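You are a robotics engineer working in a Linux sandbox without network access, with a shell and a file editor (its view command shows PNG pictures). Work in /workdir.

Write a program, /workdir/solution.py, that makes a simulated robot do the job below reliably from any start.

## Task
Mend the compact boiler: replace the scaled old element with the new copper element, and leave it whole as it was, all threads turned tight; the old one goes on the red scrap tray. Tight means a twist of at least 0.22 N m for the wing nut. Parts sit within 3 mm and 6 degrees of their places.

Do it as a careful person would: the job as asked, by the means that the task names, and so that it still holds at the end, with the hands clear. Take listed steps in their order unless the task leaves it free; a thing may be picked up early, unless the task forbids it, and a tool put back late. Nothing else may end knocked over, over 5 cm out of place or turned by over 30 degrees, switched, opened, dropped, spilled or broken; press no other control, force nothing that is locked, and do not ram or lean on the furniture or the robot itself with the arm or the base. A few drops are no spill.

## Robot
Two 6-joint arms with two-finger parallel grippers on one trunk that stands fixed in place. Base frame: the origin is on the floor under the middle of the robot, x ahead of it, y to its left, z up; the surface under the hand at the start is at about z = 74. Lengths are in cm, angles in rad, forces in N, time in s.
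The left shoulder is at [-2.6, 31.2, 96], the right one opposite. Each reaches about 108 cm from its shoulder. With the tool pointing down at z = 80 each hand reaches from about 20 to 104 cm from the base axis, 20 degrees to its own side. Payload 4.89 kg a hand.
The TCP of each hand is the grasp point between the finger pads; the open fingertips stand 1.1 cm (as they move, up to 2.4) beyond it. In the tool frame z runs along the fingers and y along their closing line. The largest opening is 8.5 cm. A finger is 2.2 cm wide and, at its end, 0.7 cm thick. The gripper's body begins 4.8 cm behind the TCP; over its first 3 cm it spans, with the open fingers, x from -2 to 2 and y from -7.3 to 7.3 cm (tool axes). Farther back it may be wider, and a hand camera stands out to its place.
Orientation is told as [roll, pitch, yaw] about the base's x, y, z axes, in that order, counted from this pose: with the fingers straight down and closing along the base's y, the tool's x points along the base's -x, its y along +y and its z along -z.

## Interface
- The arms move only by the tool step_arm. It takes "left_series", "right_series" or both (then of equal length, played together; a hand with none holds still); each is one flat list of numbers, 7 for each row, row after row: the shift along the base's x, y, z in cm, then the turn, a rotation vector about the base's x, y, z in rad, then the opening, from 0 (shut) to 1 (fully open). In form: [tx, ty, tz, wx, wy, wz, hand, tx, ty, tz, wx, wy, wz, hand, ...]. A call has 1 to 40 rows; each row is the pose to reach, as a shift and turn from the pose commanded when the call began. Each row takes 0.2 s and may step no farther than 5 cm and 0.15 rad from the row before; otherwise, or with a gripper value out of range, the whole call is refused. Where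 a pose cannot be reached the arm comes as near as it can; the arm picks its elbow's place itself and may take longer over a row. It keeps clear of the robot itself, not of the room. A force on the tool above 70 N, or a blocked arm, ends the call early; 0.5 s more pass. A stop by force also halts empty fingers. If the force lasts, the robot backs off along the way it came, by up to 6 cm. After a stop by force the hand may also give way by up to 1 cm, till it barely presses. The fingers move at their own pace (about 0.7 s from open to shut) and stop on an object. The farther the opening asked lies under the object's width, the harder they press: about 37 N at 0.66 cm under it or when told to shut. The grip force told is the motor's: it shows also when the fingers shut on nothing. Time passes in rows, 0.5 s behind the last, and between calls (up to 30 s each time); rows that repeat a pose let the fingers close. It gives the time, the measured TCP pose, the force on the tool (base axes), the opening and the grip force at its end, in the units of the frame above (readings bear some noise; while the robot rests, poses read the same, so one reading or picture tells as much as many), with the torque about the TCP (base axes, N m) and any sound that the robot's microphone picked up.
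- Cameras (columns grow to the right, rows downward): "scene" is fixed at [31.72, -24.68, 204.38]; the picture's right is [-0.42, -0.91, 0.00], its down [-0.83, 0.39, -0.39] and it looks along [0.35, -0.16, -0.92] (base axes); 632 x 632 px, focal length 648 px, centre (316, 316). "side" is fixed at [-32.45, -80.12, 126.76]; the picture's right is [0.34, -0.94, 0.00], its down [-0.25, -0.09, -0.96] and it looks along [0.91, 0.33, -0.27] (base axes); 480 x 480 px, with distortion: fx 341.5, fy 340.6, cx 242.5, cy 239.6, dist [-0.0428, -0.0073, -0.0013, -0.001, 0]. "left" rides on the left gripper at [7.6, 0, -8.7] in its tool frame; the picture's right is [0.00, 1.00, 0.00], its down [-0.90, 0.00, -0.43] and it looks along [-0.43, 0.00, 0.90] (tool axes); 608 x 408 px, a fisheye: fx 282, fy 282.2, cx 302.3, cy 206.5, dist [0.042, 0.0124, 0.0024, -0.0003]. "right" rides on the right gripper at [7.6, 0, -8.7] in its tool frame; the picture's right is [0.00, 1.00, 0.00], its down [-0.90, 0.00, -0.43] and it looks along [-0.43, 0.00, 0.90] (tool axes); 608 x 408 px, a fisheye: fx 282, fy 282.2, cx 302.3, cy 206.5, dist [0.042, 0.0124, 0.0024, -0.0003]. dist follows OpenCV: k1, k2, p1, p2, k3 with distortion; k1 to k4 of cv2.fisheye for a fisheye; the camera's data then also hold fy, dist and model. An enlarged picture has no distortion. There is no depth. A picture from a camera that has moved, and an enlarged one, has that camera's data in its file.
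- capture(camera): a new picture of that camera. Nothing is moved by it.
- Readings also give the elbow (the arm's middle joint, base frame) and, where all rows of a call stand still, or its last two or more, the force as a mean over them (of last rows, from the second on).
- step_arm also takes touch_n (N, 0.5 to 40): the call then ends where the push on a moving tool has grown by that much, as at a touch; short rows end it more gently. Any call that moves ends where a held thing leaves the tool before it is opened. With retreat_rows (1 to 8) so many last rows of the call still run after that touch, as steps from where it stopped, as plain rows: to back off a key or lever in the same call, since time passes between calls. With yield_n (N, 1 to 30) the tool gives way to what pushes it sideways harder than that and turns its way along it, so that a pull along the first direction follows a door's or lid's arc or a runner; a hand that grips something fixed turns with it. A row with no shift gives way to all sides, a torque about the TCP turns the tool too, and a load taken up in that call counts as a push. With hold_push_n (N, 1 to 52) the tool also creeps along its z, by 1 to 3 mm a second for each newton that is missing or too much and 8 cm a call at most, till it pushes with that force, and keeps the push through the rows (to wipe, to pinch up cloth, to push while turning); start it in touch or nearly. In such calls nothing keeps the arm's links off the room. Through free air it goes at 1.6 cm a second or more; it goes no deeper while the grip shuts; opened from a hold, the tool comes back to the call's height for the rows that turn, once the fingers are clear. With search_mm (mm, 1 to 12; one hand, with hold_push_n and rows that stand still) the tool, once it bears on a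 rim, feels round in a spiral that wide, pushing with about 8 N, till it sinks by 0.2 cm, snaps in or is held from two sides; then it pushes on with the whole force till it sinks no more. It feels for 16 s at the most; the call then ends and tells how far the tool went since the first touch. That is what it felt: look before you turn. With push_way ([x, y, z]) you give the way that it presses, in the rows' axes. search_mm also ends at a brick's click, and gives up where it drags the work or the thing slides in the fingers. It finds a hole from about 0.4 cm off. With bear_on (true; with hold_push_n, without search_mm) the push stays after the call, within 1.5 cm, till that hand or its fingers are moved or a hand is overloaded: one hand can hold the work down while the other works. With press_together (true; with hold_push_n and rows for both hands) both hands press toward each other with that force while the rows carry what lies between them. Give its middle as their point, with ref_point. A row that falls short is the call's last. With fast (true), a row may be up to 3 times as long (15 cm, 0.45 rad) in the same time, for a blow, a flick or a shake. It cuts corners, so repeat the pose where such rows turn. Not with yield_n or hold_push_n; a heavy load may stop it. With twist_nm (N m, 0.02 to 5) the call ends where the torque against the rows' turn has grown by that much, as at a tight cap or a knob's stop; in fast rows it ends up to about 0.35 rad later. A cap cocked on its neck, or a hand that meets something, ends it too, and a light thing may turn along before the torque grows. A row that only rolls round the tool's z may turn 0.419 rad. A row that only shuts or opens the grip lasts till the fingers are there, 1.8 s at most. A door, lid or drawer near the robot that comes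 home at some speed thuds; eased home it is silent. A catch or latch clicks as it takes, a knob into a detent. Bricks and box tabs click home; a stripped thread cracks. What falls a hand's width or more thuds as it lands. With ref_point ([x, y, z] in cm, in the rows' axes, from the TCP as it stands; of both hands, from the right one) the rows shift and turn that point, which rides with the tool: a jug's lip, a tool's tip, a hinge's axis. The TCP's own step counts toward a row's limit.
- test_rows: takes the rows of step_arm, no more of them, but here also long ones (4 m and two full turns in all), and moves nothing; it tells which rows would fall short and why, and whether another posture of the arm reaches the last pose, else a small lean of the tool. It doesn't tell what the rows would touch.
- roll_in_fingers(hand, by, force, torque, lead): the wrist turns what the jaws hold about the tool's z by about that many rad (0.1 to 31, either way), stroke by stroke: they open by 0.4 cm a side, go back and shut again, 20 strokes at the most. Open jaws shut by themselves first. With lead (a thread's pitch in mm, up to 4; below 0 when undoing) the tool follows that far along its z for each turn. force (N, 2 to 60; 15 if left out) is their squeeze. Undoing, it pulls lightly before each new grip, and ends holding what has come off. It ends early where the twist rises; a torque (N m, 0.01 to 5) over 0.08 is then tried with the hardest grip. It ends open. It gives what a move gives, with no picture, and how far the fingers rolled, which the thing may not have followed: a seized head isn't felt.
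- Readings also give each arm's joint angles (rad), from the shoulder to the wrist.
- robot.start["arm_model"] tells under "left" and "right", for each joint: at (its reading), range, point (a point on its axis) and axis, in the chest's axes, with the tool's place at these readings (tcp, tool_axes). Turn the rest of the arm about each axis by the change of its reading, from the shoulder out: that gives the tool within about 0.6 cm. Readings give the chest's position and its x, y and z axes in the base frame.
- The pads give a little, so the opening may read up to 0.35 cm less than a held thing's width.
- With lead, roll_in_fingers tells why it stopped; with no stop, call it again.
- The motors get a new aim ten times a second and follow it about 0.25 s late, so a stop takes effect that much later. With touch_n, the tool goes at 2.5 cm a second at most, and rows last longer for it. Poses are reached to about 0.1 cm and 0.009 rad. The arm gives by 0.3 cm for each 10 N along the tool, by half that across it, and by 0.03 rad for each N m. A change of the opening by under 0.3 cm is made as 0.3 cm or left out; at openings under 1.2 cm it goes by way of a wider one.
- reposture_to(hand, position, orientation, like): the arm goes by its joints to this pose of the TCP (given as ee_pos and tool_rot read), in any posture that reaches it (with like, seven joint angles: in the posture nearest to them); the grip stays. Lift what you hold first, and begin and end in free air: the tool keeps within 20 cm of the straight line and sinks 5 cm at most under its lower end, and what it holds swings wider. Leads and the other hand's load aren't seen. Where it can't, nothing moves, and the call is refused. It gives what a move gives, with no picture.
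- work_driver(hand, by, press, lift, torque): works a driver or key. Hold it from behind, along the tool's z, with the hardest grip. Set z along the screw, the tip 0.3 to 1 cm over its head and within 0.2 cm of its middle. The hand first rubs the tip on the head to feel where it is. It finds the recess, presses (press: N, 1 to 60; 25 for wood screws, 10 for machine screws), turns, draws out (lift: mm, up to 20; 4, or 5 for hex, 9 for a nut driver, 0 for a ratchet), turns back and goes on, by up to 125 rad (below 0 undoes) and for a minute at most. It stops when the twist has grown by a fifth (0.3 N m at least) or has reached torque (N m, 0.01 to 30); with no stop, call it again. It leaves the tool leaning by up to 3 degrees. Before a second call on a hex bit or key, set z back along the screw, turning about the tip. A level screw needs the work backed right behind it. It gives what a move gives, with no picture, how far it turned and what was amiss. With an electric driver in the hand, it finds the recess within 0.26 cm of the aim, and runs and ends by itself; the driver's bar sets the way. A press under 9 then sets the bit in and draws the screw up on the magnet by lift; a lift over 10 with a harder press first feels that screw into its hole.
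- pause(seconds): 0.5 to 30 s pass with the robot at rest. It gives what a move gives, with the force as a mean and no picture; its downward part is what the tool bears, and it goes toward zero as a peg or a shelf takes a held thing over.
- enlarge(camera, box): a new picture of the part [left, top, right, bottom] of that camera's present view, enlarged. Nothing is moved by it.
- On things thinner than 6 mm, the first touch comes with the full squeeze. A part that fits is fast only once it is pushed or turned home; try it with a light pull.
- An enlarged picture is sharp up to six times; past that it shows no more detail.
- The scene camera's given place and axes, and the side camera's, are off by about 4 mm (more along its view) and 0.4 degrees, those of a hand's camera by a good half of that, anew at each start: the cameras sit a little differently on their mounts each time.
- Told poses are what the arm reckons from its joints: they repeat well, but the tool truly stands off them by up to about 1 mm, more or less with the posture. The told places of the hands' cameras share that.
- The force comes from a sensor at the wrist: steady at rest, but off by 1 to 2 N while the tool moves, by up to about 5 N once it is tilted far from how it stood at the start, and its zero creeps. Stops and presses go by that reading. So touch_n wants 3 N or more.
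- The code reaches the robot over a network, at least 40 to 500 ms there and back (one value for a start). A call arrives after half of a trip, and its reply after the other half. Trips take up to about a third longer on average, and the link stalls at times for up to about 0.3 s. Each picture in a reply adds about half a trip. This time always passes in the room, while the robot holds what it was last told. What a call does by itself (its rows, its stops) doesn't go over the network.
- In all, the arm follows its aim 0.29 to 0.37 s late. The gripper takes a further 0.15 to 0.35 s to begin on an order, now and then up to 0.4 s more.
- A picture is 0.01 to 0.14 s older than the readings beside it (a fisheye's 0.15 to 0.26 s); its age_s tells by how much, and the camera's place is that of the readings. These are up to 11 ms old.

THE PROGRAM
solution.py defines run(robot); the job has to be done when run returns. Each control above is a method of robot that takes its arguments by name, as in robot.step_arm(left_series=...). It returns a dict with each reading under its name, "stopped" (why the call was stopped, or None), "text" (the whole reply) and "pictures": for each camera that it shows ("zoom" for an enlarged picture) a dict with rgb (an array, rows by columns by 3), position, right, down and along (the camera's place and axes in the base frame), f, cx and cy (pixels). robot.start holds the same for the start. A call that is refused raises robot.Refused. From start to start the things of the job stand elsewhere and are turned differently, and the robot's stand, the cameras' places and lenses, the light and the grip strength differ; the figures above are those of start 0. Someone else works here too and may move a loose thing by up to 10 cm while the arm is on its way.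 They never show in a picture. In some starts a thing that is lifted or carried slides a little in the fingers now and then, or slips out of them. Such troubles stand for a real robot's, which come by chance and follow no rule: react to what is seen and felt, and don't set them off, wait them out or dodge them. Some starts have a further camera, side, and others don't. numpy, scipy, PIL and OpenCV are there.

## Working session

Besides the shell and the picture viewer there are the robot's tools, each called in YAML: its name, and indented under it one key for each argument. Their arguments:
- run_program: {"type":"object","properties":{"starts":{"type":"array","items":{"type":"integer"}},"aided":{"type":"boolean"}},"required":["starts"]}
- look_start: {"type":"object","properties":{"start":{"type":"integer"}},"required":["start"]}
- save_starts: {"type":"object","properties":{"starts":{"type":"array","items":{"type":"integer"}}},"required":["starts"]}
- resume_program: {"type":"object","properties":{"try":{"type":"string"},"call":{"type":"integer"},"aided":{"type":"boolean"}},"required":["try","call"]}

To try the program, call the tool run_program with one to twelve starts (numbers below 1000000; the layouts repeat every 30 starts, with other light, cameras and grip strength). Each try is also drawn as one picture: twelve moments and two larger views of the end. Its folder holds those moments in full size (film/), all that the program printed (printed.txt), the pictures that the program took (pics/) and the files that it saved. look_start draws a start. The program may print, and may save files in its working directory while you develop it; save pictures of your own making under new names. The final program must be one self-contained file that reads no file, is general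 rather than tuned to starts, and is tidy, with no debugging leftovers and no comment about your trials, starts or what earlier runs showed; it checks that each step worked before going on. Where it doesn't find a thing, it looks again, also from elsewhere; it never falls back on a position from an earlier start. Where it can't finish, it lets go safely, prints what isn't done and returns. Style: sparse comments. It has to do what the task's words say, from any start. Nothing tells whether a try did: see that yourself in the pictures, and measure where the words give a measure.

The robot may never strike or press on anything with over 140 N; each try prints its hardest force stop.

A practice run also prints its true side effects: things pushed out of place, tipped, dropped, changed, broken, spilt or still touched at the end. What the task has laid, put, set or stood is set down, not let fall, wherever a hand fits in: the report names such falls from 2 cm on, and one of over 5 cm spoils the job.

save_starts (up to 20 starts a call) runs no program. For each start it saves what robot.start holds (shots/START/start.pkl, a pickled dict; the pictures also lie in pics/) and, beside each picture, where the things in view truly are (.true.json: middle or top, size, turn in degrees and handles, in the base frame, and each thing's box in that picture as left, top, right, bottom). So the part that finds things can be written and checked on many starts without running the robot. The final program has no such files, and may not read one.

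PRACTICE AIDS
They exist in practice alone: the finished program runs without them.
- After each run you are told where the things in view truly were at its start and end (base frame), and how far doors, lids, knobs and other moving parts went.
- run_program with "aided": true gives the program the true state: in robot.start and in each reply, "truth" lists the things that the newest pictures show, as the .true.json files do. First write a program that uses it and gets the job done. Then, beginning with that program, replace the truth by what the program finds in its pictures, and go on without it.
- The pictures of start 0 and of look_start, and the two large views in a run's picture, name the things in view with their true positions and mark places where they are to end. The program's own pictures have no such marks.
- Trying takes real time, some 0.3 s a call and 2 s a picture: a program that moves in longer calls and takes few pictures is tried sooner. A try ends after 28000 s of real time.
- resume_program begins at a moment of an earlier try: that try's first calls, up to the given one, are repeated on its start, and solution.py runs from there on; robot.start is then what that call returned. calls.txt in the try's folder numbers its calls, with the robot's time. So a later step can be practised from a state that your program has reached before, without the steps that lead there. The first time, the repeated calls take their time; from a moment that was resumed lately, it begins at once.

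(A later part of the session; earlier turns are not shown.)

```bash
cd /workdir && cat src/h_job.py
```

```text
# ---------------------------------------------------------------- the job

PITCH, THREAD, TIGHT, STIFFNESS, ATTEMPTS = 0.125, 0.8, 0.36, 17, 10
FIRST_SPIN, LAST_SPIN = 2.85, 2.85 - math.pi


class Spanner:
    """Rows that work a wing nut by its hub, told by the last joint's angle. The hand leans where the nut is far off."""

    def __init__(self, arm, T):
        self.arm = arm
        self.leaning = attitude(arm.eased(tool([*T[:2, 3], NUT_SEAT + 3.8], 0)))[1]
        self.base = T[:3, 3].copy()
        self.straight = arm.posture(tool(self.base + 2.6 * Z, 0, self.leaning)).swing
        self.wings = yaw_of(T) + math.pi / 2 - self.straight
        self.idle_force = self.idle_torque = 0.0

    def pull(self):
        return self.idle_force - self.arm.force[2]

    def twist(self):
        return self.arm.torque[2] - self.idle_torque

    def nut(self, spin):
        return flat(*self.base, self.straight + spin - math.pi / 2)

    def at(self, spin, lift=0.0):
        hub = self.base + Z * (0.6 + 1.2 * np.linalg.norm(self.leaning) + lift)
        return self.arm.eased(tool(hub, self.straight + spin, self.leaning) @ flat(0, 0, -2.0))

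    def roll(self, first, last, jaw, lift=0.0, step=0.4):
        spins = np.linspace(first, last, max(1, math.ceil(abs(last - first) / step)) + 1)
        return [(self.at(spin, lift), jaw) for spin in spins[1:]]

    def stroke(self, first, last, step):
        self.base[2] = max(self.base[2] + PITCH * (last - first) / (2 * math.pi), NUT_SEAT)
        return self.roll(first, last, 0, step=step)

    def regrip(self, first, last):
        """Lets go, turns the hand above the wings, and takes the hub again."""
        rise = [(self.at(first, lift), NUT_GAP) for lift in (0, 1.5, 2.2)]
        sink = [(self.at(last, lift), NUT_GAP) for lift in (2.2, 0.7, 0, 0, 0)]
        return [(self.at(first), 0), *rise, *self.roll(first, last, NUT_GAP, 2.2), *sink, (self.at(last), 0)]


class Job(Bench):
    def survey(self):
        for arm in self.arms:
            arm.follow(arm.sweep(arm.pose, arm.home), 3.5)
        stances = [flat(0, 0, 0, yaw) for yaw in np.arange(-1.0, 0.8, 0.06)]
        finds = []
        for camera in sorted(self.robot.start['pictures'], key=lambda name: name != 'scene'):
            view = View(self.robot.capture(camera=camera)['pictures'][camera])
            finds += [fit(BENCH, T, [view], [2, 2, 0.4, 0, 0, 0.06], 2.0)
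                      for T in search(BENCH, stances, grid((85, 0, 0), (24, 54), 1.5), 1.5, [view], 6)]
            T, seen = best(finds)
            if seen > 0.46:
                break
        self.board.T = self.boiler.T = flat(*T[:2, 3], 0, yaw_of(T))
        for part in self.cover, *self.nuts, self.frame, self.old, self.thermostat:
            part.T, part.fixed = site(part.seats[0]), True
        self.use(max(self.arms, key=lambda arm: arm.posture(self.boiler.T @ tool(100 * Z, 0)).slack))
        self.tray.T = self.board.T @ flat(0, 26.5, BOARD_TOP)
        self.new.T, self.new.seen = self.board.T @ flat(2, -26, BOARD_TOP + 9.2), False

    def find(self, *things):
        for thing in things:
            if not thing.seen:
                self.locate(thing)

    def suspect(self, point):
        """Has the loose parts near this point looked for again."""
        for part in self.parts:
            if not part.fixed and part is not self.arm.part and np.linalg.norm(part.middle() - point) < 12 + part.shape.radius:
                part.seen = False

    def close_on(self, part, goal, grip, out):
        """Comes in round the part and shuts the fingers; gives the force reading from before."""
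        arm = self.arm
        arm.approach([shifted(goal, 0.6 * out)], 1.0)
        if arm.approach([shifted(goal, 0.2 * out), goal], touch_n=6) and gap(arm.pose, goal)[0] > 0.3:
            self.suspect(part.middle())
            raise Trouble(f'the fingers met something on their way to the {part.name}')
        unloaded = arm.force[2]
        arm.set_jaw(0)
        if arm.width < 0.12 or (abs(arm.width - grip.width) > 0.4 and grip.cost < ROUGH):
            part.seen = False
            raise Trouble(f'the fingers missed the {part.name}')
        return unloaded

    def pick(self, part, grip):
        arm, before, lift = self.arm, part.T, part.lift(part.T)
        out = self.way_out(arm, part.T @ grip.pose, grip.opening, self.scenery())[1]
        self.travel(shifted(part.T @ grip.pose, out), grip.opening)
        if not self.check(part) or differ(before, part.T, 0.6, 0.15):
            raise Trouble(f'the {part.name} is not where it was')
        part.misses.append(grip.pose)
        unloaded = self.close_on(part, part.T @ grip.pose, grip, out)
        arm.part, arm.grip, arm.held, part.fixed = part, grip._replace(width=arm.width), inv(grip.pose), False
        if arm.nudge(Z * 3, 0.4) or unloaded - arm.force[2] > 12:
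            arm.part, part.fixed = None, bool(place_under(part.T, part.seats))
            arm.go(part.T @ grip.pose, 1.0)
            raise Trouble(f'the {part.name} does not come away')
        if lift > 3:
            arm.nudge(Z * (lift - 3), 1.0)
        part.misses.clear()

    def engage(self, nut, lowest):
        """Takes the nut on its stud by the hub, with the last joint less than half a turn above that angle."""
        self.turn_to(nut.middle() + 3 * Z, 0.3)
        arm, spanner = self.arm, Spanner(self.arm, nut.T)
        self.travel(spanner.at(lowest + QUARTER, 4), NUT_GAP)
        if not (self.check(nut) and nut.seated()):
            nut.seen = False
            raise Trouble(f'the {nut.name} is not seen on its stud')
        spanner = Spanner(arm, nut.T)
        first = (spanner.wings - lowest) % math.pi + lowest
        arm.play(spanner.roll(lowest + QUARTER, first, NUT_GAP, 4))
        spanner.idle_torque = arm.torque[2]
        spanner.idle_force = self.close_on(nut, spanner.at(first), nut.grips[0], 4 * Z)
        arm.aim = spanner.at(first)
        return spanner, first

    def unscrew(self, nut):
        """Half turns, each with a light pull at its end, till the nut comes away."""
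        spanner, first = self.engage(nut, -FIRST_SPIN)
        arm, last = self.arm, -LAST_SPIN
        rows = spanner.stroke(first, last, 0.2)
        for _ in range(26):
            stopped = arm.play(rows + [(spanner.at(last, 0.4), 0)] * 3)
            nut.T = spanner.nut(last)
            if stopped or abs(arm.width - HUB) > 0.5:
                break
            if spanner.pull() < 3:
                held = inv(spanner.at(last)) @ nut.T
                if not arm.nudge(Z * 0.7, 0.2, touch_n=5):
                    arm.part, arm.grip, arm.held, nut.fixed = nut, nut.grips[0], held, False
                    arm.nudge(Z * 2, 0.5)
                    return
                arm.aim = shifted(arm.pose, Z * spanner.pull() / STIFFNESS)
            rows = spanner.regrip(last, -FIRST_SPIN) + spanner.stroke(-FIRST_SPIN, last, 0.4)
        raise Trouble(f'the {nut.name} does not come off')

    def start_thread(self, nut, stud):
        """Gives the held nut that rests on its stud a first turn."""
        arm = self.arm
        arm.nudge(-0.2 * Z)
        turn = [turned(arm.aim, -Z * angle, stud) for angle in np.arange(0, math.pi, 0.14)]
        arm.follow([arm.aim, *itertools.takewhile(arm.reaches, turn)])
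        T = arm.pose @ arm.held
        nut.T = flat(*stud[:2], min(T[2, 3], NUT_SEAT + THREAD), yaw_of(T))

    def tighten(self, nut):
        """Half turns till the twist rises, then small steps till it is tight."""
        self.find(nut)
        if not nut.fixed:
            self.bring(nut, nut.seats)
        spanner, first = self.engage(nut, LAST_SPIN)
        arm = self.arm
        for _ in range(24):
            last = LAST_SPIN
            if arm.play(spanner.stroke(first, last, 0.4 if spanner.base[2] > NUT_SEAT + 0.25 else 0.15), twist_nm=0.12):
                last = wrap(attitude(arm.pose)[0] - spanner.straight)
                while last > -2.7 and spanner.twist() < TIGHT:
                    last -= 0.1
                    arm.play([(spanner.at(last), 0)])
            nut.T = spanner.nut(last)
            if spanner.twist() >= TIGHT or abs(arm.width - HUB) > 0.5:
                break
            first = last + math.pi
            arm.play(spanner.regrip(last, first))
        tight = spanner.twist() >= TIGHT and nut.T[2, 3] < NUT_SEAT + THREAD / 2
        self.back_off()
        if not tight:
            self.bring(nut, nut.seats)
            raise Trouble(f'the {nut.name} did not get tight')
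        nut.T[2, 3] = NUT_SEAT

    def height_over(self, place):
        return (self.arm.pose @ self.arm.held - site(place))[2, 3]

    def lower(self, place):
        """Lines the held part up over the place and lowers it till it touches; tells whether it got there."""
        arm = self.arm

        def over(height):
            return shifted(site(place) @ inv(arm.held), Z * height)

        self.travel(over(place.stops[0]))
        for height, lower in zip(place.stops, place.stops[1:] or (1.0,)):
            for _ in range(3):
                aimed = over(height)
                self.check_grip()
                if place.base is not self.board and not self.check(place.base):
                    raise Trouble(f'the {place.base.name} is not where it was')
                if differ(aimed, over(height), 3.0, 0.25):
                    raise Trouble(f'the {arm.part.name} has shifted against its place')
                if not differ(aimed, over(height), 0.5, 0.05):
                    break
                arm.aim = arm.pose
                arm.go(over(height), 1.0)
            if arm.approach([over(lower + 0.6), over(lower)][len(place.stops) < 2:], touch_n=5):
                return False
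        arm.approach([over(-0.8)], 0.25 if place.stops[-1] < 3 else 0.5, touch_n=3.5)
        if self.height_over(place) > place.play and len(place.stops) > 1:
            arm.play([(arm.aim, 0)] * 3, hold_push_n=8, search_mm=3, push_way=[0, 0, -1])
        return self.height_over(place) < place.play

    def press(self, part):
        """Pushes on the part's top with shut fingertips, harder and harder, till it snaps in."""
        arm = self.arm
        top = apply(part.T, Z * (part.shape.high[2] + fingertip(0)))
        arm.go(tool(top + Z, attitude(arm.pose)[0]), 1.0)
        arm.set_jaw(0)
        unloaded = arm.force[2]
        arm.nudge(-1.8 * Z, 0.25, touch_n=4)
        for _ in range(9):
            if 'snap' in arm.sounds or arm.force[2] - unloaded > 50:
                break
            arm.nudge(-0.45 * Z, 0.25, hold=0)
        arm.nudge(Z * (3 + (arm.force[2] - unloaded) / STIFFNESS), 1.0)
        arm.set_jaw(part.grips[0].opening)
        if 'snap' not in arm.sounds:
            raise Trouble(f'the {part.name} does not snap in')

    def put(self, place):
        arm, part, grip = self.arm, self.arm.part, self.arm.grip
        fasten = among(place, part.seats)
        arm.sounds.clear()
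        if not self.lower(place):
            arm.aim = arm.pose
            arm.nudge(Z * max(place.stops[0] - self.height_over(place), 0), 0.7)
            self.suspect(part.middle())
            raise Trouble(f'the {part.name} does not go into its place')
        T, goal = arm.pose @ arm.held, site(place)
        part.T = shifted(turned(T, -lean(T[:3, :3] @ goal[2, :3]), T[:3, 3]), Z * (goal - T)[2, 3])
        if fasten and part.fastening == 'thread':
            self.start_thread(part, goal[:3, 3])
        arm.part, part.fixed = None, fasten
        self.back_off(grip.opening)
        if fasten and part.fastening == 'snap' and 'snap' not in arm.sounds:
            self.press(part)
        part.seen = grip.cost < MAKESHIFT and tilt(goal) < 0.1 and self.check(part)
        self.find(part)
        if differ(part.T, goal, 2.5, np.inf) or tilt(inv(goal) @ part.T) > 0.3 or part.fixed != fasten:
            raise Trouble(f'the {part.name} has not stayed where it was put')
        if fasten and not part.fastening and self.check(self.boiler) and differ(part.T, site(place), 0.22, 0.07):
            raise Trouble(f'the {part.name} sits askew')

    def back_off(self, opening=None):
        """Opens fingers that carry nothing, and draws them back."""
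        arm = self.arm
        if arm and not arm.part:
            arm.aim = arm.pose
            if arm.jaw == 0:
                arm.set_jaw(opening or min(WIDE, max(arm.width + 1.3, NUT_GAP)))
            arm.aim = arm.pose
            arm.nudge(self.way_out(arm, arm.pose, arm.jaw, self.scenery())[1], 1.0, touch_n=10)

    def let_go(self):
        """Sets down what the hand still holds, and takes the hand away."""
        arm = self.arm
        try:
            if arm.part:
                self.put(self.way(arm.part, arm.part.spots).place)
        except Trouble:
            if arm.part:
                arm.nudge(-40 * Z, 0.5, touch_n=4)
                arm.part = None
        self.back_off()
        self.withdraw()

    def way(self, part, places):
        """Straight to the places if that can be done, a part to be refitted the way round it was; else by a station."""
        held = self.arm.part is part
        stations = [part.spots, *(self.beds(part, R) for R in part.sides if held or tilt(R) < max(tilt(part.T) - 0.3, 0.1))]
        stations.append(self.beds(part, part.T[:3, :3]))
        choices = [(places, ()), *((station, [places, *stations[:rank]]) for rank, station in enumerate(stations))]
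        choices += [(station, ()) for station in (stations if held else stations[:-1])]
        choices += [(stations[-1], (), True)]
        way = next(filter(None, (self.plan(part, *choice) for choice in choices)), None)
        if not way:
            self.suspect(part.middle())
            raise Trouble(f'no hand can move the {part.name}')
        return way

    def bring(self, part, places):
        """Takes the part to one of the places, by way of stations where need be."""
        for _ in range(5):
            self.find(self.boiler, *self.parts, places[0].base)
            if part.fixed and part.fastening == 'thread':
                self.unscrew(part)
            elif self.arm.part is not part:
                arm, grip, _ = self.way(part, places)
                self.use(arm)
                self.pick(part, grip)
            place = self.way(part, places).place
            self.put(place)
            if among(place, places):
                return
        raise Trouble(f'the {part.name} cannot be turned the right way up')

    def remove(self, part):
        self.bring(part, part.spots)

    def refit(self, part):
        self.bring(part, part.seats)

    def renew(self):
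        self.refit(self.new)
        turn = flat(0, 0, 0, yaw_of(inv(self.new.T) @ self.boiler.T))
        self.thermostat.seats = [seat._replace(base=self.new, pose=turn @ seat.pose) for seat in self.thermostat.seats]

    def free_tube(self):
        self.find(self.new)
        if not self.plan(self.thermostat, self.thermostat.spots):
            self.remove(self.new)

    def review(self):
        for thing in self.tray, self.old:
            self.spot(thing, 0)
            self.find(thing)
        if np.abs(apply(inv(self.tray.T), self.old.middle())[:2]).max() > 7:
            self.bring(self.old, self.scrap)

    def steps(self):
        yield 'find the boiler', self.survey
        yield 'take the cover off', self.remove, self.cover
        yield 'look into the boiler', self.calibrate
        yield 'make room at the tube', self.free_tube
        for part in self.thermostat, *self.nuts, self.frame:
            yield f'take the {part.name} off', self.remove, part
        yield 'put the old element on the scrap tray', self.bring, self.old, self.scrap
        yield 'fit the new element', self.renew
        yield 'fit the clamp frame', self.refit, self.frame
        for nut in self.nuts:
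            yield f'screw the {nut.name} on', self.tighten, nut
        yield f'tighten the {self.nuts[0].name} once more', self.tighten, self.nuts[0]
        for part in self.thermostat, self.cover:
            yield f'fit the {part.name}', self.refit, part
        yield 'see that the old element is still on the tray', self.review
        yield 'take the hands away', self.withdraw

    def persist(self, action, *things):
        for _ in range(ATTEMPTS - 1):
            try:
                return action(*things)
            except Trouble as trouble:
                print(f'Trying again: {trouble}.')
                self.back_off()
        return action(*things)


def run(robot):
    job = Job(robot)
    steps = list(job.steps())
    for index, (_, *step) in enumerate(steps):
        try:
            job.persist(*step)
        except (Trouble, robot.Refused) as trouble:
            print(f'Stopped: {trouble}. Not done: {"; ".join(name for name, *_ in steps[index:])}.')
            with contextlib.suppress(Trouble, robot.Refused):
                if job.arm:
                    job.let_go()
            return
    print('The boiler is mended.')
```

```bash
cd /workdir && cat src/g_work.py
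```

```text
# ---------------------------------------------------------------- seeing and moving at the bench

SIDES = (0, -1.2, 1.2)
STEREO = ((-1, 1), (0, 2), (0, -2), (1.2, 2.6), (-1.2, -2.6), (0, 0.9), (0, -0.9))


class Bench:
    def __init__(self, robot):
        self.robot = robot
        self.arms = [Arm(robot, 'left'), Arm(robot, 'right')]
        self.arm = None
        self.board, self.boiler = Thing('board', BOARD, 0.3, fixed=True), Thing('boiler', BOILER, 0.42, fixed=True)
        self.tube, self.tray = Thing('tube', SOCKET, 0.5, 0, fixed=True), Thing('scrap tray', TRAY, 0.4)
        self.cover = Part('cover', COVER, 0.32, grips(flat(0, 0, 7.5), 0.6, 2.6, 5.0, ACROSS), 'snap', sway=4.5)
        self.cover.seats = seats(self.boiler, 0, 89.4, BOTH, (7.6, 1.3), 0.6, 0.4)
        self.cover.spots = [*resting(self.board, [(-16, 24), (-16, 27)], BOARD_TOP, BOTH),
                            *resting(self.board, [(-14, -50)], TABLE_TOP, BOTH, cost=1.0)]
        self.thermostat = Part('thermostat', THERMOSTAT, 0.48, thermostat_grips(), 'snap', 0,
                               sides=[rot(Y * QUARTER), rot(Y * 1.36), rot(Y * 1.8)])
        self.thermostat.spots = seats(self.tube, 0, 0, ROUND, (9.6, 8.3), 0.6)
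        self.nuts = [Part(f'{side} wing nut', NUT, 0.52, nut_grips(), 'thread',
                          sides=[np.eye(3), *(rot(Y * angle) @ rot(Z * roll) for angle in (0.5, QUARTER) for roll in (-0.33, 0.33))])
                     for side in ('left', 'right')]
        for nut, y in zip(self.nuts, (STUD, -STUD)):
            nut.turns = np.arange(-4, 4) * math.pi / 8
            nut.seats = seats(self.boiler, y, NUT_SEAT, ROUND, (3.3, 1.8), 1.1)
            nut.spots = resting(self.boiler, [(-8.8, 5.3), (-8.8, 2.0)], BOILER_TOP, ACROSS)
        self.frame = Part('clamp frame', FRAME, 0.4, frame_grips(), sway=3.0, sides=[np.eye(3), rot(Y * 0.3)])
        self.frame.seats = seats(self.boiler, 0, 90.8, BOTH, (3.5, 2.1), 0.45, 0.4)
        self.frame.spots = resting(self.boiler, [(-8.8, -8.6)], BOILER_TOP, BOTH)
        self.old, self.new = (Part(f'{age} element', ELEMENT, 0.35, element_grips(), 
                                   sides=[np.eye(3), rot(Y * 1.38), rot(Y * 1.8)])
                              for age in ('old', 'new'))
        for element in self.old, self.new:
            element.seats = seats(self.boiler, 0, BOILER_TOP, BOTH, (11.5, 2.2, 0.9), 0.4)
            element.spots = resting(self.board, [(-10.5, -23.5), (-13, -22.5), (-9, -22)], BOARD_TOP + 9.2, ROUND[::2])
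        self.thermostat.seats = seats(self.old, 0, 3.05, ROUND, (9.6, 8.3), 1.0, 0.2)
        self.scrap = resting(self.tray, [(0, 0), (-2.5, -1.5)], 9.6, ROUND[::2])
        self.parts = [self.cover, self.thermostat, *self.nuts, self.frame, self.old, self.new]

    def beds(self, part, R):
        """Level places at which the part can be set down in this attitude."""
        grounds = [(self.board, [(-11, -23), (10, -26), (-14, 22)], BOARD_TOP),
                   (self.board, [(-12, -46), (-12, -55)], TABLE_TOP), (self.tray, [(0, 0)], 0.4)]
        if part in self.nuts:
            grounds = [(self.boiler, [(-9.3, 5), (-9.3, 2), (-9.3, -1)], BOILER_TOP)]
        if part is self.frame:
            grounds = [(self.boiler, [(-10.5, -8.3)], BOILER_TOP)]
        return [place for base, spots, height in grounds for spin in (BOTH if part.period else ROUND)
                for more in ((0, 0.5, 1.0) if part in self.nuts else (0,))
                for place in resting(base, spots, height + more, ROUND[::2], part.standing(R @ rot(Z * spin)), more)]

    def scenery(self, *skipped):
        """Shapes and poses of all that is known, but for the skipped things."""
        if self.arm and self.arm.part:
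            self.arm.part.T = self.arm.pose @ self.arm.held
        things = [thing for thing in (self.board, self.boiler, self.tray, *self.parts)
                  if thing.T is not None and thing not in skipped]
        return [(TRAY_WALLS if thing is self.tray else thing.shape, thing.T) for thing in things] + [(ROOM, self.board.T)]

    def room(self, arm, T, opening):
        return clearance(arm.body(T, opening), self.scenery(arm.part))

    def use(self, arm):
        if arm is not self.arm:
            self.withdraw()
            self.arm = arm
        if not arm.calibrated:
            self.calibrate()

    def turn_to(self, point, margin):
        """Changes to the other arm if that one reaches the point better by the margin."""
        if not self.arm.part:
            self.use(max(self.arms, key=lambda arm: min(arm.posture(tool(point, 0)).slack, 1) + margin * (arm is self.arm)))

    def withdraw(self):
        if self.arm:
            self.travel(self.arm.home)

    def travel(self, goal, opening=WIDE):
        """Up, across at the lowest height that is clear, and down to the goal."""
        arm = self.arm
        arm.aim = start = arm.pose
        jaw = 0 if arm.part else opening
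        for rise in np.arange(0, 30, 1.0):
            height = max(start[2, 3], goal[2, 3]) + rise
            up, over = (shifted(T, Z * (height - T[2, 3])) for T in (start, goal))
            across = [arm.eased(T) for T in arm.sweep(up, over)]
            if all(self.room(arm, T, max(jaw, arm.width)) > 1.2 for T in across):
                break
        else:
            raise Trouble('there is no clear way for the hand')
        rising, sinking = ([arm.eased(T) for T in line(A, B, 3.0)] for A, B in ((start, up), (over, goal)))
        if arm.follow([*rising, *across, across[-1], *sinking], 3.5, jaw):
            raise Trouble('the hand was stopped on its way')

    def viewpoint(self, point, distance, turn):
        """A pose with the camera before the point and the hand turned by that much from straight ahead, if any."""
        arm = self.arm
        out, sight = point - arm.base, unit(Z - (0.35 + 0.045 * arm.part.shape.radius) * Y) if arm.part else Z
        for leaning, more in sorted(itertools.product(np.arange(0, 1.05, 0.1), (0, 4, 8, 14)), key=lambda c: c[0] + c[1] / 20):
            T = tool(point, heading(out) + turn, unit(np.cross(out, Z)) * leaning)
            T = shifted(T, point - apply(T @ arm.camera, sight * (distance + more)))
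            if arm.reaches(T) and self.room(arm, T, arm.width if arm.part else WIDE) > 2.8:
                return T
        return None

    def face(self, point, distance, turn):
        T = self.viewpoint(point, distance, turn)
        if T is not None:
            self.travel(T)
        return T is not None

    def calibrate(self):
        """Finds the boiler and the hand camera's true place from three sides."""
        arm, shut = self.arm, self.cover.fixed
        shape, others = (SHUT_BOILER, []) if shut else (BOILER, self.scenery(self.boiler))
        views = [arm.look(apply(self.boiler.T, box(-12, 11, -11.5, 11.5, 89, 93))) for turn in (-1.3, 0, 1.3)
                 if self.face(apply(self.boiler.T, (-1, 0, 92)), 30 if shut else 23, turn)]
        T, _ = fit(shape, self.boiler.T, views, [1.5, 1.5, 0, 0, 0, 0.04], 2.0 if shut else 1.0, others)
        T, seen = fit(shape, T, views, [0.5, 0.5, 0, 0, 0, 0.02], 0.6, others, calibrate=arm)
        if seen < (0.2 if shut else 0.35):
            raise Trouble('the boiler is not seen')
        self.move_boiler(T)
        arm.calibrated = True

    def move_boiler(self, T):
        for part in self.parts:
            if part.fixed:
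                part.T = T @ inv(self.boiler.T) @ part.T
        self.boiler.T, self.boiler.seen = T, True
        if self.tube.T is None or differ(self.board.T, T, 0.8, 0.04):
            self.board.T, self.tube.T = T, T @ pose(TUBE)

    def check(self, thing, reach=0.6):
        """Looks from where the hand is, and takes over the thing's pose if it shows there."""
        points = apply(thing.T, box(-12, 7, -11.5, 11.5, 90, 91)) if thing is self.boiler else thing.points()
        view, middle = self.arm.look(points), thing.middle()
        others = self.scenery(thing, self.board if thing is self.tube else None)
        if view.exposure(thing.shape, thing.T, others) < 0.12:
            return thing.seen
        for size in reach, 2 * reach:
            T, seen = best(fit(thing.shape, turned(thing.T, Z * turn, middle), [view], [size, size, 0, 0, 0, 0.15], size,
                               others, pose(middle)) for turn in thing.turns)
            if seen > thing.least + 0.1:
                break
        thing.seen = seen > thing.least * thing.leniency
        if thing.seen and thing is self.boiler:
            self.move_boiler(T)
        elif thing.seen:
            thing.adopt(T)
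        return thing.seen

    def check_grip(self):
        """Measures how the part sits in the fingers."""
        arm, part = self.arm, self.arm.part
        others = self.scenery(part)
        view, pads = arm.look(part.points()), arm.pose @ flat(0, 0, 1.5)
        starts = [turned(shifted(part.T, -Z * slide), pads[:3, 1] * angle, pads[:3, 3])
                  for angle in swings(0, 0.9, 0.3) for slide in (0, 0.6)]
        for tried in starts[:2], starts:
            T, seen = best(fit(part.shape, start, [view], [0.4, 0.05, 0.4, 0.02, 0.12, 0.12], 0.6, others, pads)
                           for start in tried)
            if seen > part.least + 0.1:
                break
        if seen > part.least:
            part.adopt(T)
            arm.held = inv(arm.pose) @ part.T

    def ground(self, points, thing):
        """The points, each set on whatever lies uppermost at its place."""
        heights = [shape.top(apply(inv(T), points)) + T[2, 3] for shape, T in self.scenery(thing, *self.parts)[:-1]]
        return np.c_[points[:, :2], np.clip(np.max(heights, axis=0), TABLE_TOP, BOILER_TOP)]

    def matches(self, thing, starts, views, freedom):
        """The poses to which the pictures draw these starts, rated, the best first."""
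        shape, others = thing.shape, self.scenery(thing, *(part for part in self.parts if not part.seen))
        twins = [apply(T, shape.middle) for other, T in others if other is shape]
        finds = []
        for T in starts:
            for reach in shape.radius / 4, shape.radius / 10:
                T, _ = fit(shape, T, views, [reach, reach, freedom * reach, *[0.2 * isinstance(thing, Part)] * 2, 0.2],
                           reach, others, pose(apply(T, shape.middle)))
            if all(np.linalg.norm(apply(T, shape.middle) - twin) > shape.radius / 2 for twin in twins):
                contact = min(clearance([(shape, T)], others[:-1]), apply(T, shape.hull)[:, 2].min() - TABLE_TOP)
                unlikely = 0 if place_under(T, thing.sockets()) else max(-0.4 - contact, contact - 1.2, 0) * freedom
                exposed = min(1, *(view.exposure(shape, T, others) / 0.35 for view in views))
                finds.append((T, support(shape, T, views, others, True) * exposed / (1 + unlikely)))
        return sorted(finds, key=lambda found: -found[1])

    def measure(self, thing, guess):
        """Looks closely from two sides, and takes over the thing's pose if it shows there."""
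        shape, step = thing.shape, thing.shape.radius / 11
        middle = apply(guess, shape.middle)
        pairs = [[self.viewpoint(middle, 15 + 1.3 * shape.radius, turn) for turn in pair] for pair in STEREO]
        pairs = [pair for pair in pairs if all(T is not None for T in pair)]
        others = self.scenery(thing)

        def exposure(pair):
            return min(0.8, *(self.arm.preview(T).exposure(shape, guess, others) for T in pair))

        views = []
        for T in max(pairs, key=lambda pair: round(4 * exposure(pair)), default=()):
            self.travel(T)
            views.append(self.arm.look(middle + (shape.radius + 1.5) * np.vstack([np.eye(3), -np.eye(3)])))
        if not views:
            return False
        places = np.vstack([grid(middle + Z * step * level, 5 * step, step) for level in range(-6, 7)])
        starts = search(shape, [thing.centred(R) for R in thing.attitudes], places, step, views, 9)
        for T, seen in self.matches(thing, [guess, *starts], views, 1.0)[:1]:
            if seen > 0.9 * thing.least:
                T = turned(T, -lean(T[:3, 2]) * (tilt(T) < 0.04), T[:3, 3])
                points = apply(T, shape.hull)
                height = (points - self.ground(points, thing))[:, 2].min()
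                thing.adopt(shifted(T, -Z * height * (abs(height) < 0.25)))
                thing.seen = True
        return thing.seen

    def scan(self, thing, middle, turn, guesses):
        """Searches the ground round about the middle, and looks closer at the best find."""
        shape, step = thing.shape, thing.shape.radius / 11
        places = self.ground(grid(middle, 13, step), thing)
        self.turn_to(places.mean(axis=0) + 12 * Z, 8)
        if not self.face(places.mean(axis=0) + 3 * Z, 31, turn):
            return False
        view = self.arm.look(np.vstack([places, places + Z * shape.radius]))
        starts = search(shape, [thing.standing(R) for R in thing.attitudes], places, step, [view], 24)
        finds = self.matches(thing, [*guesses, *starts], [view], 0.5)
        return any(seen > 0.85 * thing.least and self.measure(thing, T) for T, seen in finds[:1])

    def spot(self, thing, turn):
        """Searches for a thing that has kept its height and stands upright."""
        self.turn_to(thing.middle() + 12 * Z, 8)
        if not self.face(thing.middle(), 17 + thing.shape.radius, turn):
            return False
        if self.check(thing, 1.0) or thing is not self.boiler:
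            return thing.seen
        view, before = self.arm.look(thing.points()), thing.T
        starts = search(thing.shape, [before @ flat(0, 0, 0, yaw) for yaw in swings(0, 0.6, 0.06)],
                        grid((0, 0, 0), 11, 0.6), 0.6, [view], 6)
        T, seen = best(fit(thing.shape, T, [view], [1, 1, 0, 0, 0, 0.1], 1.5) for T in starts)
        if seen > 0.6 * thing.least:
            self.move_boiler(T)
            self.calibrate()
        return thing.seen

    def locate(self, thing):
        """Looks round where the thing was, from several sides, and then all over the bench."""
        thing.seen, before, middle = False, thing.T, thing.middle()
        if not (thing.fixed and any(self.spot(thing, turn) for turn in SIDES)):
            guesses = [site(place) for place in [place_under(before, thing.sockets())] if place]
            tiles = apply(self.board.T, [(x, y, 0) for x in (-12, 10) for y in (-54, -32, -10, 12, 34)])
            tiles = sorted(tiles, key=lambda tile: np.linalg.norm((tile - middle)[:2]))
            areas = [*((middle, turn) for turn in (0, -1.8, 1.8)), *((tile, 0) for tile in tiles)]
            if thing in (self.boiler, self.tube):
                self.boiler.seen, areas = False, []
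                thing.leniency *= 0.9
            if not any(self.scan(thing, *area, guesses) for area in areas):
                raise Trouble(f'the {thing.name} was not found')
            thing.fixed = thing.seated()
        if not differ(before, thing.T, 0.5, 0.1):
            thing.leniency = max(0.6, 0.85 * thing.leniency)

    def way_out(self, arm, T, opening, obstacles):
        """The room round the open hand at a grip, and a shift after which it can rise freely."""
        def room(shift):
            return clearance(arm.body(shifted(T, shift), opening, False), obstacles, 0.8)

        here, back = room(0), -T[:3, 2]
        for out in (4 * back, 5 * unit(back + Z), 4 * Z, 7.5 * back) if here > -0.1 else ():
            path = [*(out * share for share in (0.25, 0.5, 0.75, 1)), *(out + Z * rise for rise in (2, 4, 7, 11))]
            if all(room(shift) > min(here, 0.5) - 0.1 for shift in path):
                return here, out
        return -1, 4 * back

    def plan(self, part, places, onward=(), rough=False, supposed=None):
        """The arm, grip and place that suit best for bringing the part to one of the places, if any do.

        With lists of onward places, it has to be possible to bring it on to one of those."""
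        held = self.arm.part is part and supposed is None
        ways = [self.arm.grip._replace(pose=inv(self.arm.held))] if held else part.rough_grips() if rough else part.grips
        ways = [grip for grip in ways if places and not (grip.cost >= MAKESHIFT and places[0].stops[1:])]
        if not ways:
            return None
        poses = np.array([grip.pose for grip in ways])
        goals, others = np.array([site(place) for place in places]), self.scenery(part)
        start, prices = part.T if supposed is None else supposed, np.array([place.cost for place in places])
        loose = [(other.shape, other.T) for other in self.parts if other is not part and not other.fixed]

        def strain(arm, hands, lift):
            low, high = arm.posture(hands), arm.posture(flat(0, 0, lift) @ hands)
            leaning = np.arccos(np.clip(-hands[:, 2, 2], -1, 1))
            cost = leaning + 0.5 * leaning ** 2 + 0.1 * np.abs(low.spin) + 0.4 * np.maximum(1 - high.slack, 0)
            able = low.free & (high.slack > -part.sway) & (leaning < 1.62)
            return np.where(able & (np.min([joint[:, 2] for joint in low.joints], axis=0) > TABLE_TOP + 5), cost, np.inf)

        @functools.cache
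        def fits(index):
            sunk = places[index].stops[1:]
            path = [(part.shape, shifted(goals[index], Z * height)) for height in ((0, 3, 6) if sunk else (0.8, 4))]
            return clearance(path, loose if sunk else others) > 0.4

        @functools.cache
        def leads_on(index):
            return not onward or any(self.plan(part, more, supposed=goals[index]) for more in onward)

        options = []
        for arm in [self.arm] if held else self.arms:
            costs = np.zeros(1) if held else strain(arm, start @ poses, part.lift(start)) + 0.3 * (arm is not self.arm)
            for way in np.flatnonzero(costs < np.inf):
                grip = ways[way]
                missed = sum(np.all(np.less(gap(grip.pose, miss), (1.0, 0.4))) for miss in part.misses)
                totals = strain(arm, goals @ grip.pose, places[0].stops[0]) + prices
                options.append((totals + costs[way] + grip.cost + 0.5 * missed, arm, grip))
        found, least = None, np.inf
        for totals, arm, grip in sorted(options, key=lambda option: option[0].min()):
            if totals.min() >= least:
                break
            tight = 0.8 if held else self.way_out(arm, start @ grip.pose, grip.opening, [(part.shape, start), *others])[0]
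            order = itertools.takewhile(lambda index: totals[index] + 0.4 * (0.8 - tight) < least, np.argsort(totals))
            for index in itertools.islice(filter(fits, order), (200 if held else 25) * (tight > 0.03)):
                room = self.way_out(arm, goals[index] @ grip.pose, grip.opening, [(part.shape, goals[index]), *others])[0]
                cost = totals[index] + 0.4 * (0.8 - min(tight, room))
                if room > (-0.1 if held else 0.05) and cost < least and leads_on(index):
                    found, least = Way(arm, grip, places[index]), cost - 0.05
                    if onward or supposed is not None:
                        return found
        return found
```

```bash
cd /workdir && cat src/e_arm.py src/f_things.py
```

```text
# ---------------------------------------------------------------- arms

WIDE, SPARE = 8.5, 0.4
Posture = collections.namedtuple('Posture', 'slack spin swing free joints')


def tool(position, yaw, leaning=np.zeros(3)):
    return pose(position, rot(leaning) @ rot(Z * yaw) @ DOWN)


def attitude(T):
    """Yaw and lean of a tool pose."""
    upright = T[:3, :3] @ DOWN
    return yaw_of(upright), lean(upright[:, 2])


def line(A, B, step, turn=0.14):
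    distance, angle = gap(A, B)
    count = max(1, math.ceil(max(distance / step, angle / turn)))
    return [between(A, B, k / count) for k in range(1, count + 1)]


class Arm:
    """aim and jaw are what was last commanded; held is the pose of the gripped part in the tool frame."""

    def __init__(self, robot, side):
        start = robot.start
        self.robot, self.side, self.sign = robot, side, 1 if side == 'left' else -1
        self.base = start['chest position'] + np.array(start['arm_model'][side]['point'][0]) @ start['chest axes']
        self.home = tool((32, 28 * self.sign, 122), 0)
        self.sounds = set()
        self.read(start)
        self.aim, self.jaw = self.pose, WIDE
        self.lens = start['pictures'][side]
        self.camera = inv(self.pose) @ View(self.lens).told
        self.mount, self.calibrated = np.zeros(6), False
        self.part = self.grip = self.held = None

    def read(self, reply):
        roll, pitch, yaw = reply[self.side + '_tool_rot']
        self.pose = pose(reply[self.side + '_ee_pos'], rot(Z * yaw) @ rot(Y * pitch) @ rot(X * roll) @ DOWN)
        self.force, self.torque = (np.array(reply[self.side + key]) for key in ('_ft_force', '_ft_torque'))
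        self.width, self.text = reply[self.side + '_opening'], reply['text']
        self.sounds.update(re.findall(r'\w+', self.text.partition('heard:')[2].partition('\n')[0]))

    def posture(self, T):
        """For one tool pose or many: the reach to spare, the last and the first joint's angle, the wrist's joints."""
        ahead = T[..., :3, 2]
        wrist = T[..., :3, 3] - 24.2 * ahead
        x, y, _ = np.moveaxis(wrist - self.base, -1, 0)
        swing = np.arctan2(y, x) + self.sign * np.arcsin(13.4 / np.maximum(np.hypot(x, y), 13.4))
        across = np.stack([-np.sin(swing), np.cos(swing), 0 * swing], axis=-1)
        link = np.cross(ahead, across)
        knuckle = wrist - 10 * unit(link)
        forearm = knuckle + self.sign * 13.4 * across
        slack = 81.69 - np.linalg.norm(forearm - self.base, axis=-1)
        spin = np.arctan2(-(link * T[..., :3, 1]).sum(-1), -(link * T[..., :3, 0]).sum(-1))
        free = (np.abs(spin) < 2.9) & (np.linalg.norm(link, axis=-1) > 0.4)
        return Posture(slack, spin, swing, free, (wrist, knuckle, forearm))

    def reaches(self, T):
        posture = self.posture(T)
        return posture.free and posture.slack > 0.5 * SPARE

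    def eased(self, T):
        """The pose, leant towards the robot as far as is needed to reach it."""
        axis = unit(np.cross(T[:3, 3] - self.base, Z))
        for _ in range(12):
            lack = SPARE - self.posture(T).slack
            if lack <= 0:
                break
            T = turned(T, axis * (min(lack, 3) / 30 + 0.002), T[:3, 3])
        return T

    def sweep(self, A, B):
        """Poses from A to B, turning the way round that the last joint can follow."""
        (yaw, leaning), (last_yaw, last_leaning) = attitude(A), attitude(B)
        first, last = self.posture(A), self.posture(B)
        turn = last.spin + last.swing - first.spin - first.swing
        turn += wrap(last_yaw - yaw - turn)
        count = 1 + int(max(gap(A, B)[0] / 3, (abs(turn) + np.linalg.norm(last_leaning - leaning)) / 0.13))
        return [tool(A[:3, 3] + (B - A)[:3, 3] * share, yaw + turn * share, leaning + (last_leaning - leaning) * share)
                for share in np.linspace(0, 1, count + 1)]

    def body(self, T, opening, loaded=True):
        joints = [(JOINT, pose(place)) for place in self.posture(T).joints]
        load = [(self.part.shape, T @ self.held)] if self.part and loaded else []
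        return [*load, (fingers(round(opening, 1)), T), (WRIST, T), *joints]

    def play(self, rows, **options):
        """Runs rows of pose and opening, and tells whether they were cut short."""
        for first in range(0, len(rows), 40):
            series, last = [], np.zeros(3)
            for T, jaw in rows[first:first + 40]:
                turn = rotvec(T[:3, :3] @ self.aim[:3, :3].T)
                last = min(turn, turn - 2 * math.pi * unit(turn), key=lambda way: np.linalg.norm(way - last))
                series += [*(T - self.aim)[:3, 3], *last, jaw / WIDE]
            reply = self.robot.step_arm(**{self.side + '_series': [float(number) for number in series]}, **options)
            self.read(reply)
            short = bool(reply['stopped']) or 'out of reach' in self.text or 'would meet' in self.text
            self.aim, self.jaw = self.pose if short or 'hold_push_n' in options else T, jaw
            if self.part and jaw == 0 and (self.width < 0.6 * self.grip.width or 'left the' in self.text):
                self.drop()
            if short:
                return True
        return False

    def drop(self):
        part, self.part = self.part, None
        part.T, part.seen = self.pose @ self.held, False
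        raise Trouble(f'the {part.name} slipped out of the fingers')

    def follow(self, poses, step=3.0, jaw=None, hold=1, **options):
        rows = []
        for A, B in zip([self.aim, *poses], poses):
            rows += line(A, B, step)
        return self.play([(T, self.jaw if jaw is None else jaw) for T in rows + rows[-1:] * hold], **options)

    def go(self, goal, step=3.0, **options):
        return self.follow([self.eased(T) for T in line(self.aim, goal, step)], step * 1.01, **options)

    def nudge(self, shift, step=0.5, **options):
        return self.go(shifted(self.aim, shift), step, **options)

    def approach(self, goals, step=0.5, **options):
        """Goes from goal to goal, each time making up for what the arm has fallen short."""
        for goal in goals:
            self.aim = self.pose
            if self.go(goal, step, hold=0, **options):
                return True
        return False

    def set_jaw(self, opening):
        self.play([(self.aim, opening)])

    def preview(self, T):
        """A view that tells what the open hand's camera would have in sight at this pose."""
        view = View(self.lens)
        view.told, view.hand = T @ self.camera, [(fingers(WIDE), T)]
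        return view

    def look(self, points):
        """A picture from where the hand is, enlarged round these points."""
        pixels = lens_pixels(self.lens, apply(inv(self.pose @ self.camera), points))
        size = np.array(self.lens['rgb'].shape[1::-1])
        low, high = np.clip(pixels.min(axis=0), 0, size), np.clip(pixels.max(axis=0), 0, size)
        side = max(100, (high - low).max() + 30)
        if side > 360:
            return View(self.robot.capture(camera=self.side)['pictures'][self.side], self)
        corner = np.clip((low + high - side) / 2, 0, size - side)
        box = [int(edge) for edge in (*corner, *(corner + side))]
        return View(self.robot.enlarge(camera=self.side, box=box)['pictures']['zoom'], self)
# ---------------------------------------------------------------- things

# A grip that costs MAKESHIFT or more only serves to right a part that has fallen over.
Grip = collections.namedtuple('Grip', 'pose width opening cost')
# stops are the heights over the place at which the hand halts; play is how far over it a first touch may come.
Place = collections.namedtuple('Place', 'base pose stops play cost')
Way = collections.namedtuple('Way', 'arm grip place')
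NUT_GAP, HUB, MAKESHIFT, ROUGH = 2.8, 1.47, 0.3, 2.0
QUARTER = math.pi / 2
ROUND = np.arange(24) * math.pi / 12
BOTH, ACROSS = (0, math.pi), (-QUARTER, QUARTER)
SIDEWAYS = np.roll(np.eye(3), 1, axis=0)


def swings(least, most, step):
    return sorted({sign * angle for angle in np.arange(least, most + 0.01, step) for sign in (1, -1)}, key=abs)


def grips(contact, depth, width, opening, yaws, tilts=(0,), cost=0.0):
    """The pads close on the contact pose along its y, and the fingertips reach past it by the depth."""
    return [Grip(contact @ flat(0, 0, 0, yaw) @ pose(R=rot(Y * angle) @ DOWN) @ flat(0, 0, depth - fingertip(width)),
                 width, opening, cost) for yaw in yaws for angle in tilts]


def thermostat_grips():
    found = grips(flat(0, 0, 1.0), 1.5, 4.0, 5.4, ROUND, swings(0, 0.6, 0.15))
    found += grips(flat(0, 0, 1.0), 0.9, 4.0, 5.4, ROUND, swings(0, 2.6, 0.2), 0.25)
    for yaw in ROUND:
        found += grips(flat(0, 0, 0, yaw) @ pose((1.2, 0, 1.0), SIDEWAYS), 0.6, 1.97, 3.4, BOTH, cost=0.8)
    for height in -2.2, -6.0:
        found += grips(flat(0, 0, height), 0.5, 0.6, 2.2, ROUND, swings(0.9, 3.0, 0.35), 0.6 - height / 10)
    return found


def nut_grips():
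    found = [grip for angle in swings(0, 0.2, 0.1)
             for grip in grips(flat(0, 0, 0.6 + abs(angle)), 0.35, HUB, NUT_GAP, ACROSS, (angle,))]
    found += grips(flat(0, 0, 0.55), 0.3, HUB, 2.4, ACROSS, swings(0.4, 3.0, 0.26), 0.3)
    for depth, roll in itertools.product((0.5, 0.3, 0.12), (0, -0.33, 0.33)):
        found += grips(flat(0, 0, 1.6, roll), depth, 3.5, 4.5, BOTH, swings(0, 3.0, 0.175), 1.0 - depth + abs(roll))
    for y in -1.3, 1.3:
        found += grips(flat(0, y, 1.5), 0.35, 0.36, 1.6, ACROSS, swings(0, 3.0, 0.26), 1.0)
    return found


def frame_grips():
    found = grips(flat(0, 0, 0.8), 0.55, 5.6, 7.0, ACROSS)
    for y in -4.5, 0, 4.5:
        found += grips(flat(0, y, 0.7), 0.4, 5.6, 7.0, ACROSS, swings(0, math.pi, math.pi / 10), 0.5)
    return found


def element_grips():
    found = grips(flat(0, 0, 2.1), 1.25, 2.16, 3.6, ROUND, swings(0, 0.15, 0.15))
    found += grips(flat(0, 0, 2.15), 0.8, 2.16, 3.6, ROUND, swings(0, 0.6, 0.15), 0.15)
    for quarter in range(4):
        side = flat(0, 0, 0, quarter * QUARTER)
        found += grips(side @ pose((4.9 if quarter % 2 else 2.7, 0, 0.25), SIDEWAYS), 1.0, 0.5, 2.6, BOTH,
                       swings(0, 0.9, 0.15), 0.3)
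    for height in -4.5, -6.6:
        found += grips(flat(0, 0, height), 1.8, 6.7, WIDE, BOTH, swings(1.0, 3.1, 0.15), 0.6)
        for y in -2.9, 2.9:
            found += grips(flat(0, y, height), 1.0, 3.46, 5.2, ACROSS, swings(1.0, 3.1, 0.15), 0.6)
    return found


def tumbled(period, step=0.31):
    """Rotations that cover all ways in which a thing can lie."""
    return [rot(Z * way) @ rot(Y * angle) @ rot(Z * spin) for angle in np.linspace(0, math.pi, 11)
            for way in np.linspace(0, 2 * math.pi, max(1, round(2 * math.pi * math.sin(angle) / step)), False)
            for spin in np.linspace(0, period, max(1, round(period / step)), False)]


class Thing:
    """T is its pose in the base frame; seen tells whether it is believed to be there, fixed that it is not loose.

    least is the share of its edges that a picture has to show. It repeats after a turn by period, 0 if it is round.
    It belongs in its seats and waits at its spots."""

    def __init__(self, name, shape, least, period=math.pi, fixed=False):
        self.name, self.shape, self.least, self.period = name, shape, least, period
        self.T, self.seen, self.fixed, self.leniency = None, True, fixed, 1.0
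        self.seats, self.spots, self.turns = [], [], (0,)
        self.attitudes = [rot(Z * yaw) for yaw in np.arange(0, period + 0.01, 0.15)]

    def points(self):
        return apply(self.T, self.shape.hull)

    def middle(self):
        return apply(self.T, self.shape.middle)

    def centred(self, R):
        return pose(-R @ self.shape.middle, R)

    def standing(self, R):
        """The pose in which it rests on the origin."""
        return shifted(self.centred(R), -Z * apply(self.centred(R), self.shape.hull)[:, 2].min())

    def adopt(self, T):
        """Takes over the pose, or that one of its look-alikes which is nearest to the last."""
        spin = heading((inv(self.T) @ T)[:, 0])
        self.T = T @ flat(0, 0, 0, (wrap(spin, self.period) if self.period else 0) - spin)

    def sockets(self):
        return [place for place in self.seats + self.spots if place.stops[1:]]

    def seated(self):
        seat = place_under(self.T, self.seats)
        if not seat:
            return False
        height = (self.T - site(seat))[2, 3]
        return abs(height) < seat.play and not differ(self.T, shifted(site(seat), Z * height), 0.6, 0.2)


class Part(Thing):
    """Set down on one of its sides, it is on the way to being upright. It may lean by sway when it is lifted."""

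    def __init__(self, name, shape, least, ways, fastening=None, period=math.pi, sway=0.0, sides=()):
        super().__init__(name, shape, least, period)
        self.grips, self.fastening, self.sway, self.sides, self.misses = ways, fastening, sway, sides, []
        self.attitudes += [rot(Z * yaw) @ R for R in sides for yaw in ROUND] + tumbled(period)

    def lift(self, T):
        """How far it has to rise straight up from this pose to be free."""
        place = place_under(T, self.sockets())
        return max(3.0, place.stops[0] - (T - site(place))[2, 3] if place else 0)

    def rough_grips(self):
        """Level pinches across the part as it lies, to get it out of a corner."""
        points, found = apply(self.T, self.shape.probes), []
        spread = self.shape.radius / 3
        upper = points[np.argsort(-points[:, 2])]
        for point in upper[np.unique(upper[:, :2] // spread, axis=0, return_index=True)[1]]:
            for yaw, angle in itertools.product(ROUND, swings(0, 0.6, 0.2)):
                tip = max(point[2] - 1.5, points[:, 2].min() + 0.25 + 1.15 * math.sin(abs(angle)))
                hand = flat(*point[:2], tip, yaw) @ pose(R=rot(Y * angle) @ DOWN)
                x, y, z = apply(inv(hand), points).T
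                y = y[(np.abs(x) < 1.0) & (z < -0.2) & (z > -3.8)]
                if len(y) > 8 and np.ptp(y) < 7:
                    hand = hand @ flat(0, (y.min() + y.max()) / 2, -fingertip(np.ptp(y)))
                    found.append(Grip(inv(self.T) @ hand, np.ptp(y), np.ptp(y) + 1.2, ROUGH + 20 / len(y) + 0.2 * np.ptp(y)))
        return found


def resting(base, spots, height, yaws, stance=np.eye(4), cost=0.0):
    return [Place(base, flat(x, y, height, yaw) @ stance, (2.5,), 0.7, cost + 0.05 * rank)
            for rank, (x, y) in enumerate(spots) for yaw in yaws]


def seats(base, y, height, yaws, stops, play, cost=0.0):
    """All turns but the first have that cost."""
    return [Place(base, flat(0, y, height, yaw), stops, play, cost * bool(yaw)) for yaw in yaws]


def site(place):
    return place.base.T @ place.pose


def place_under(T, places):
    near = [place for place in places if np.linalg.norm((site(place) - T)[:2, 3]) < 1.5]
    return min(near, key=lambda place: gap(site(place), T)[1], default=None)


def among(place, places):
    return any(place is other for other in places)
```

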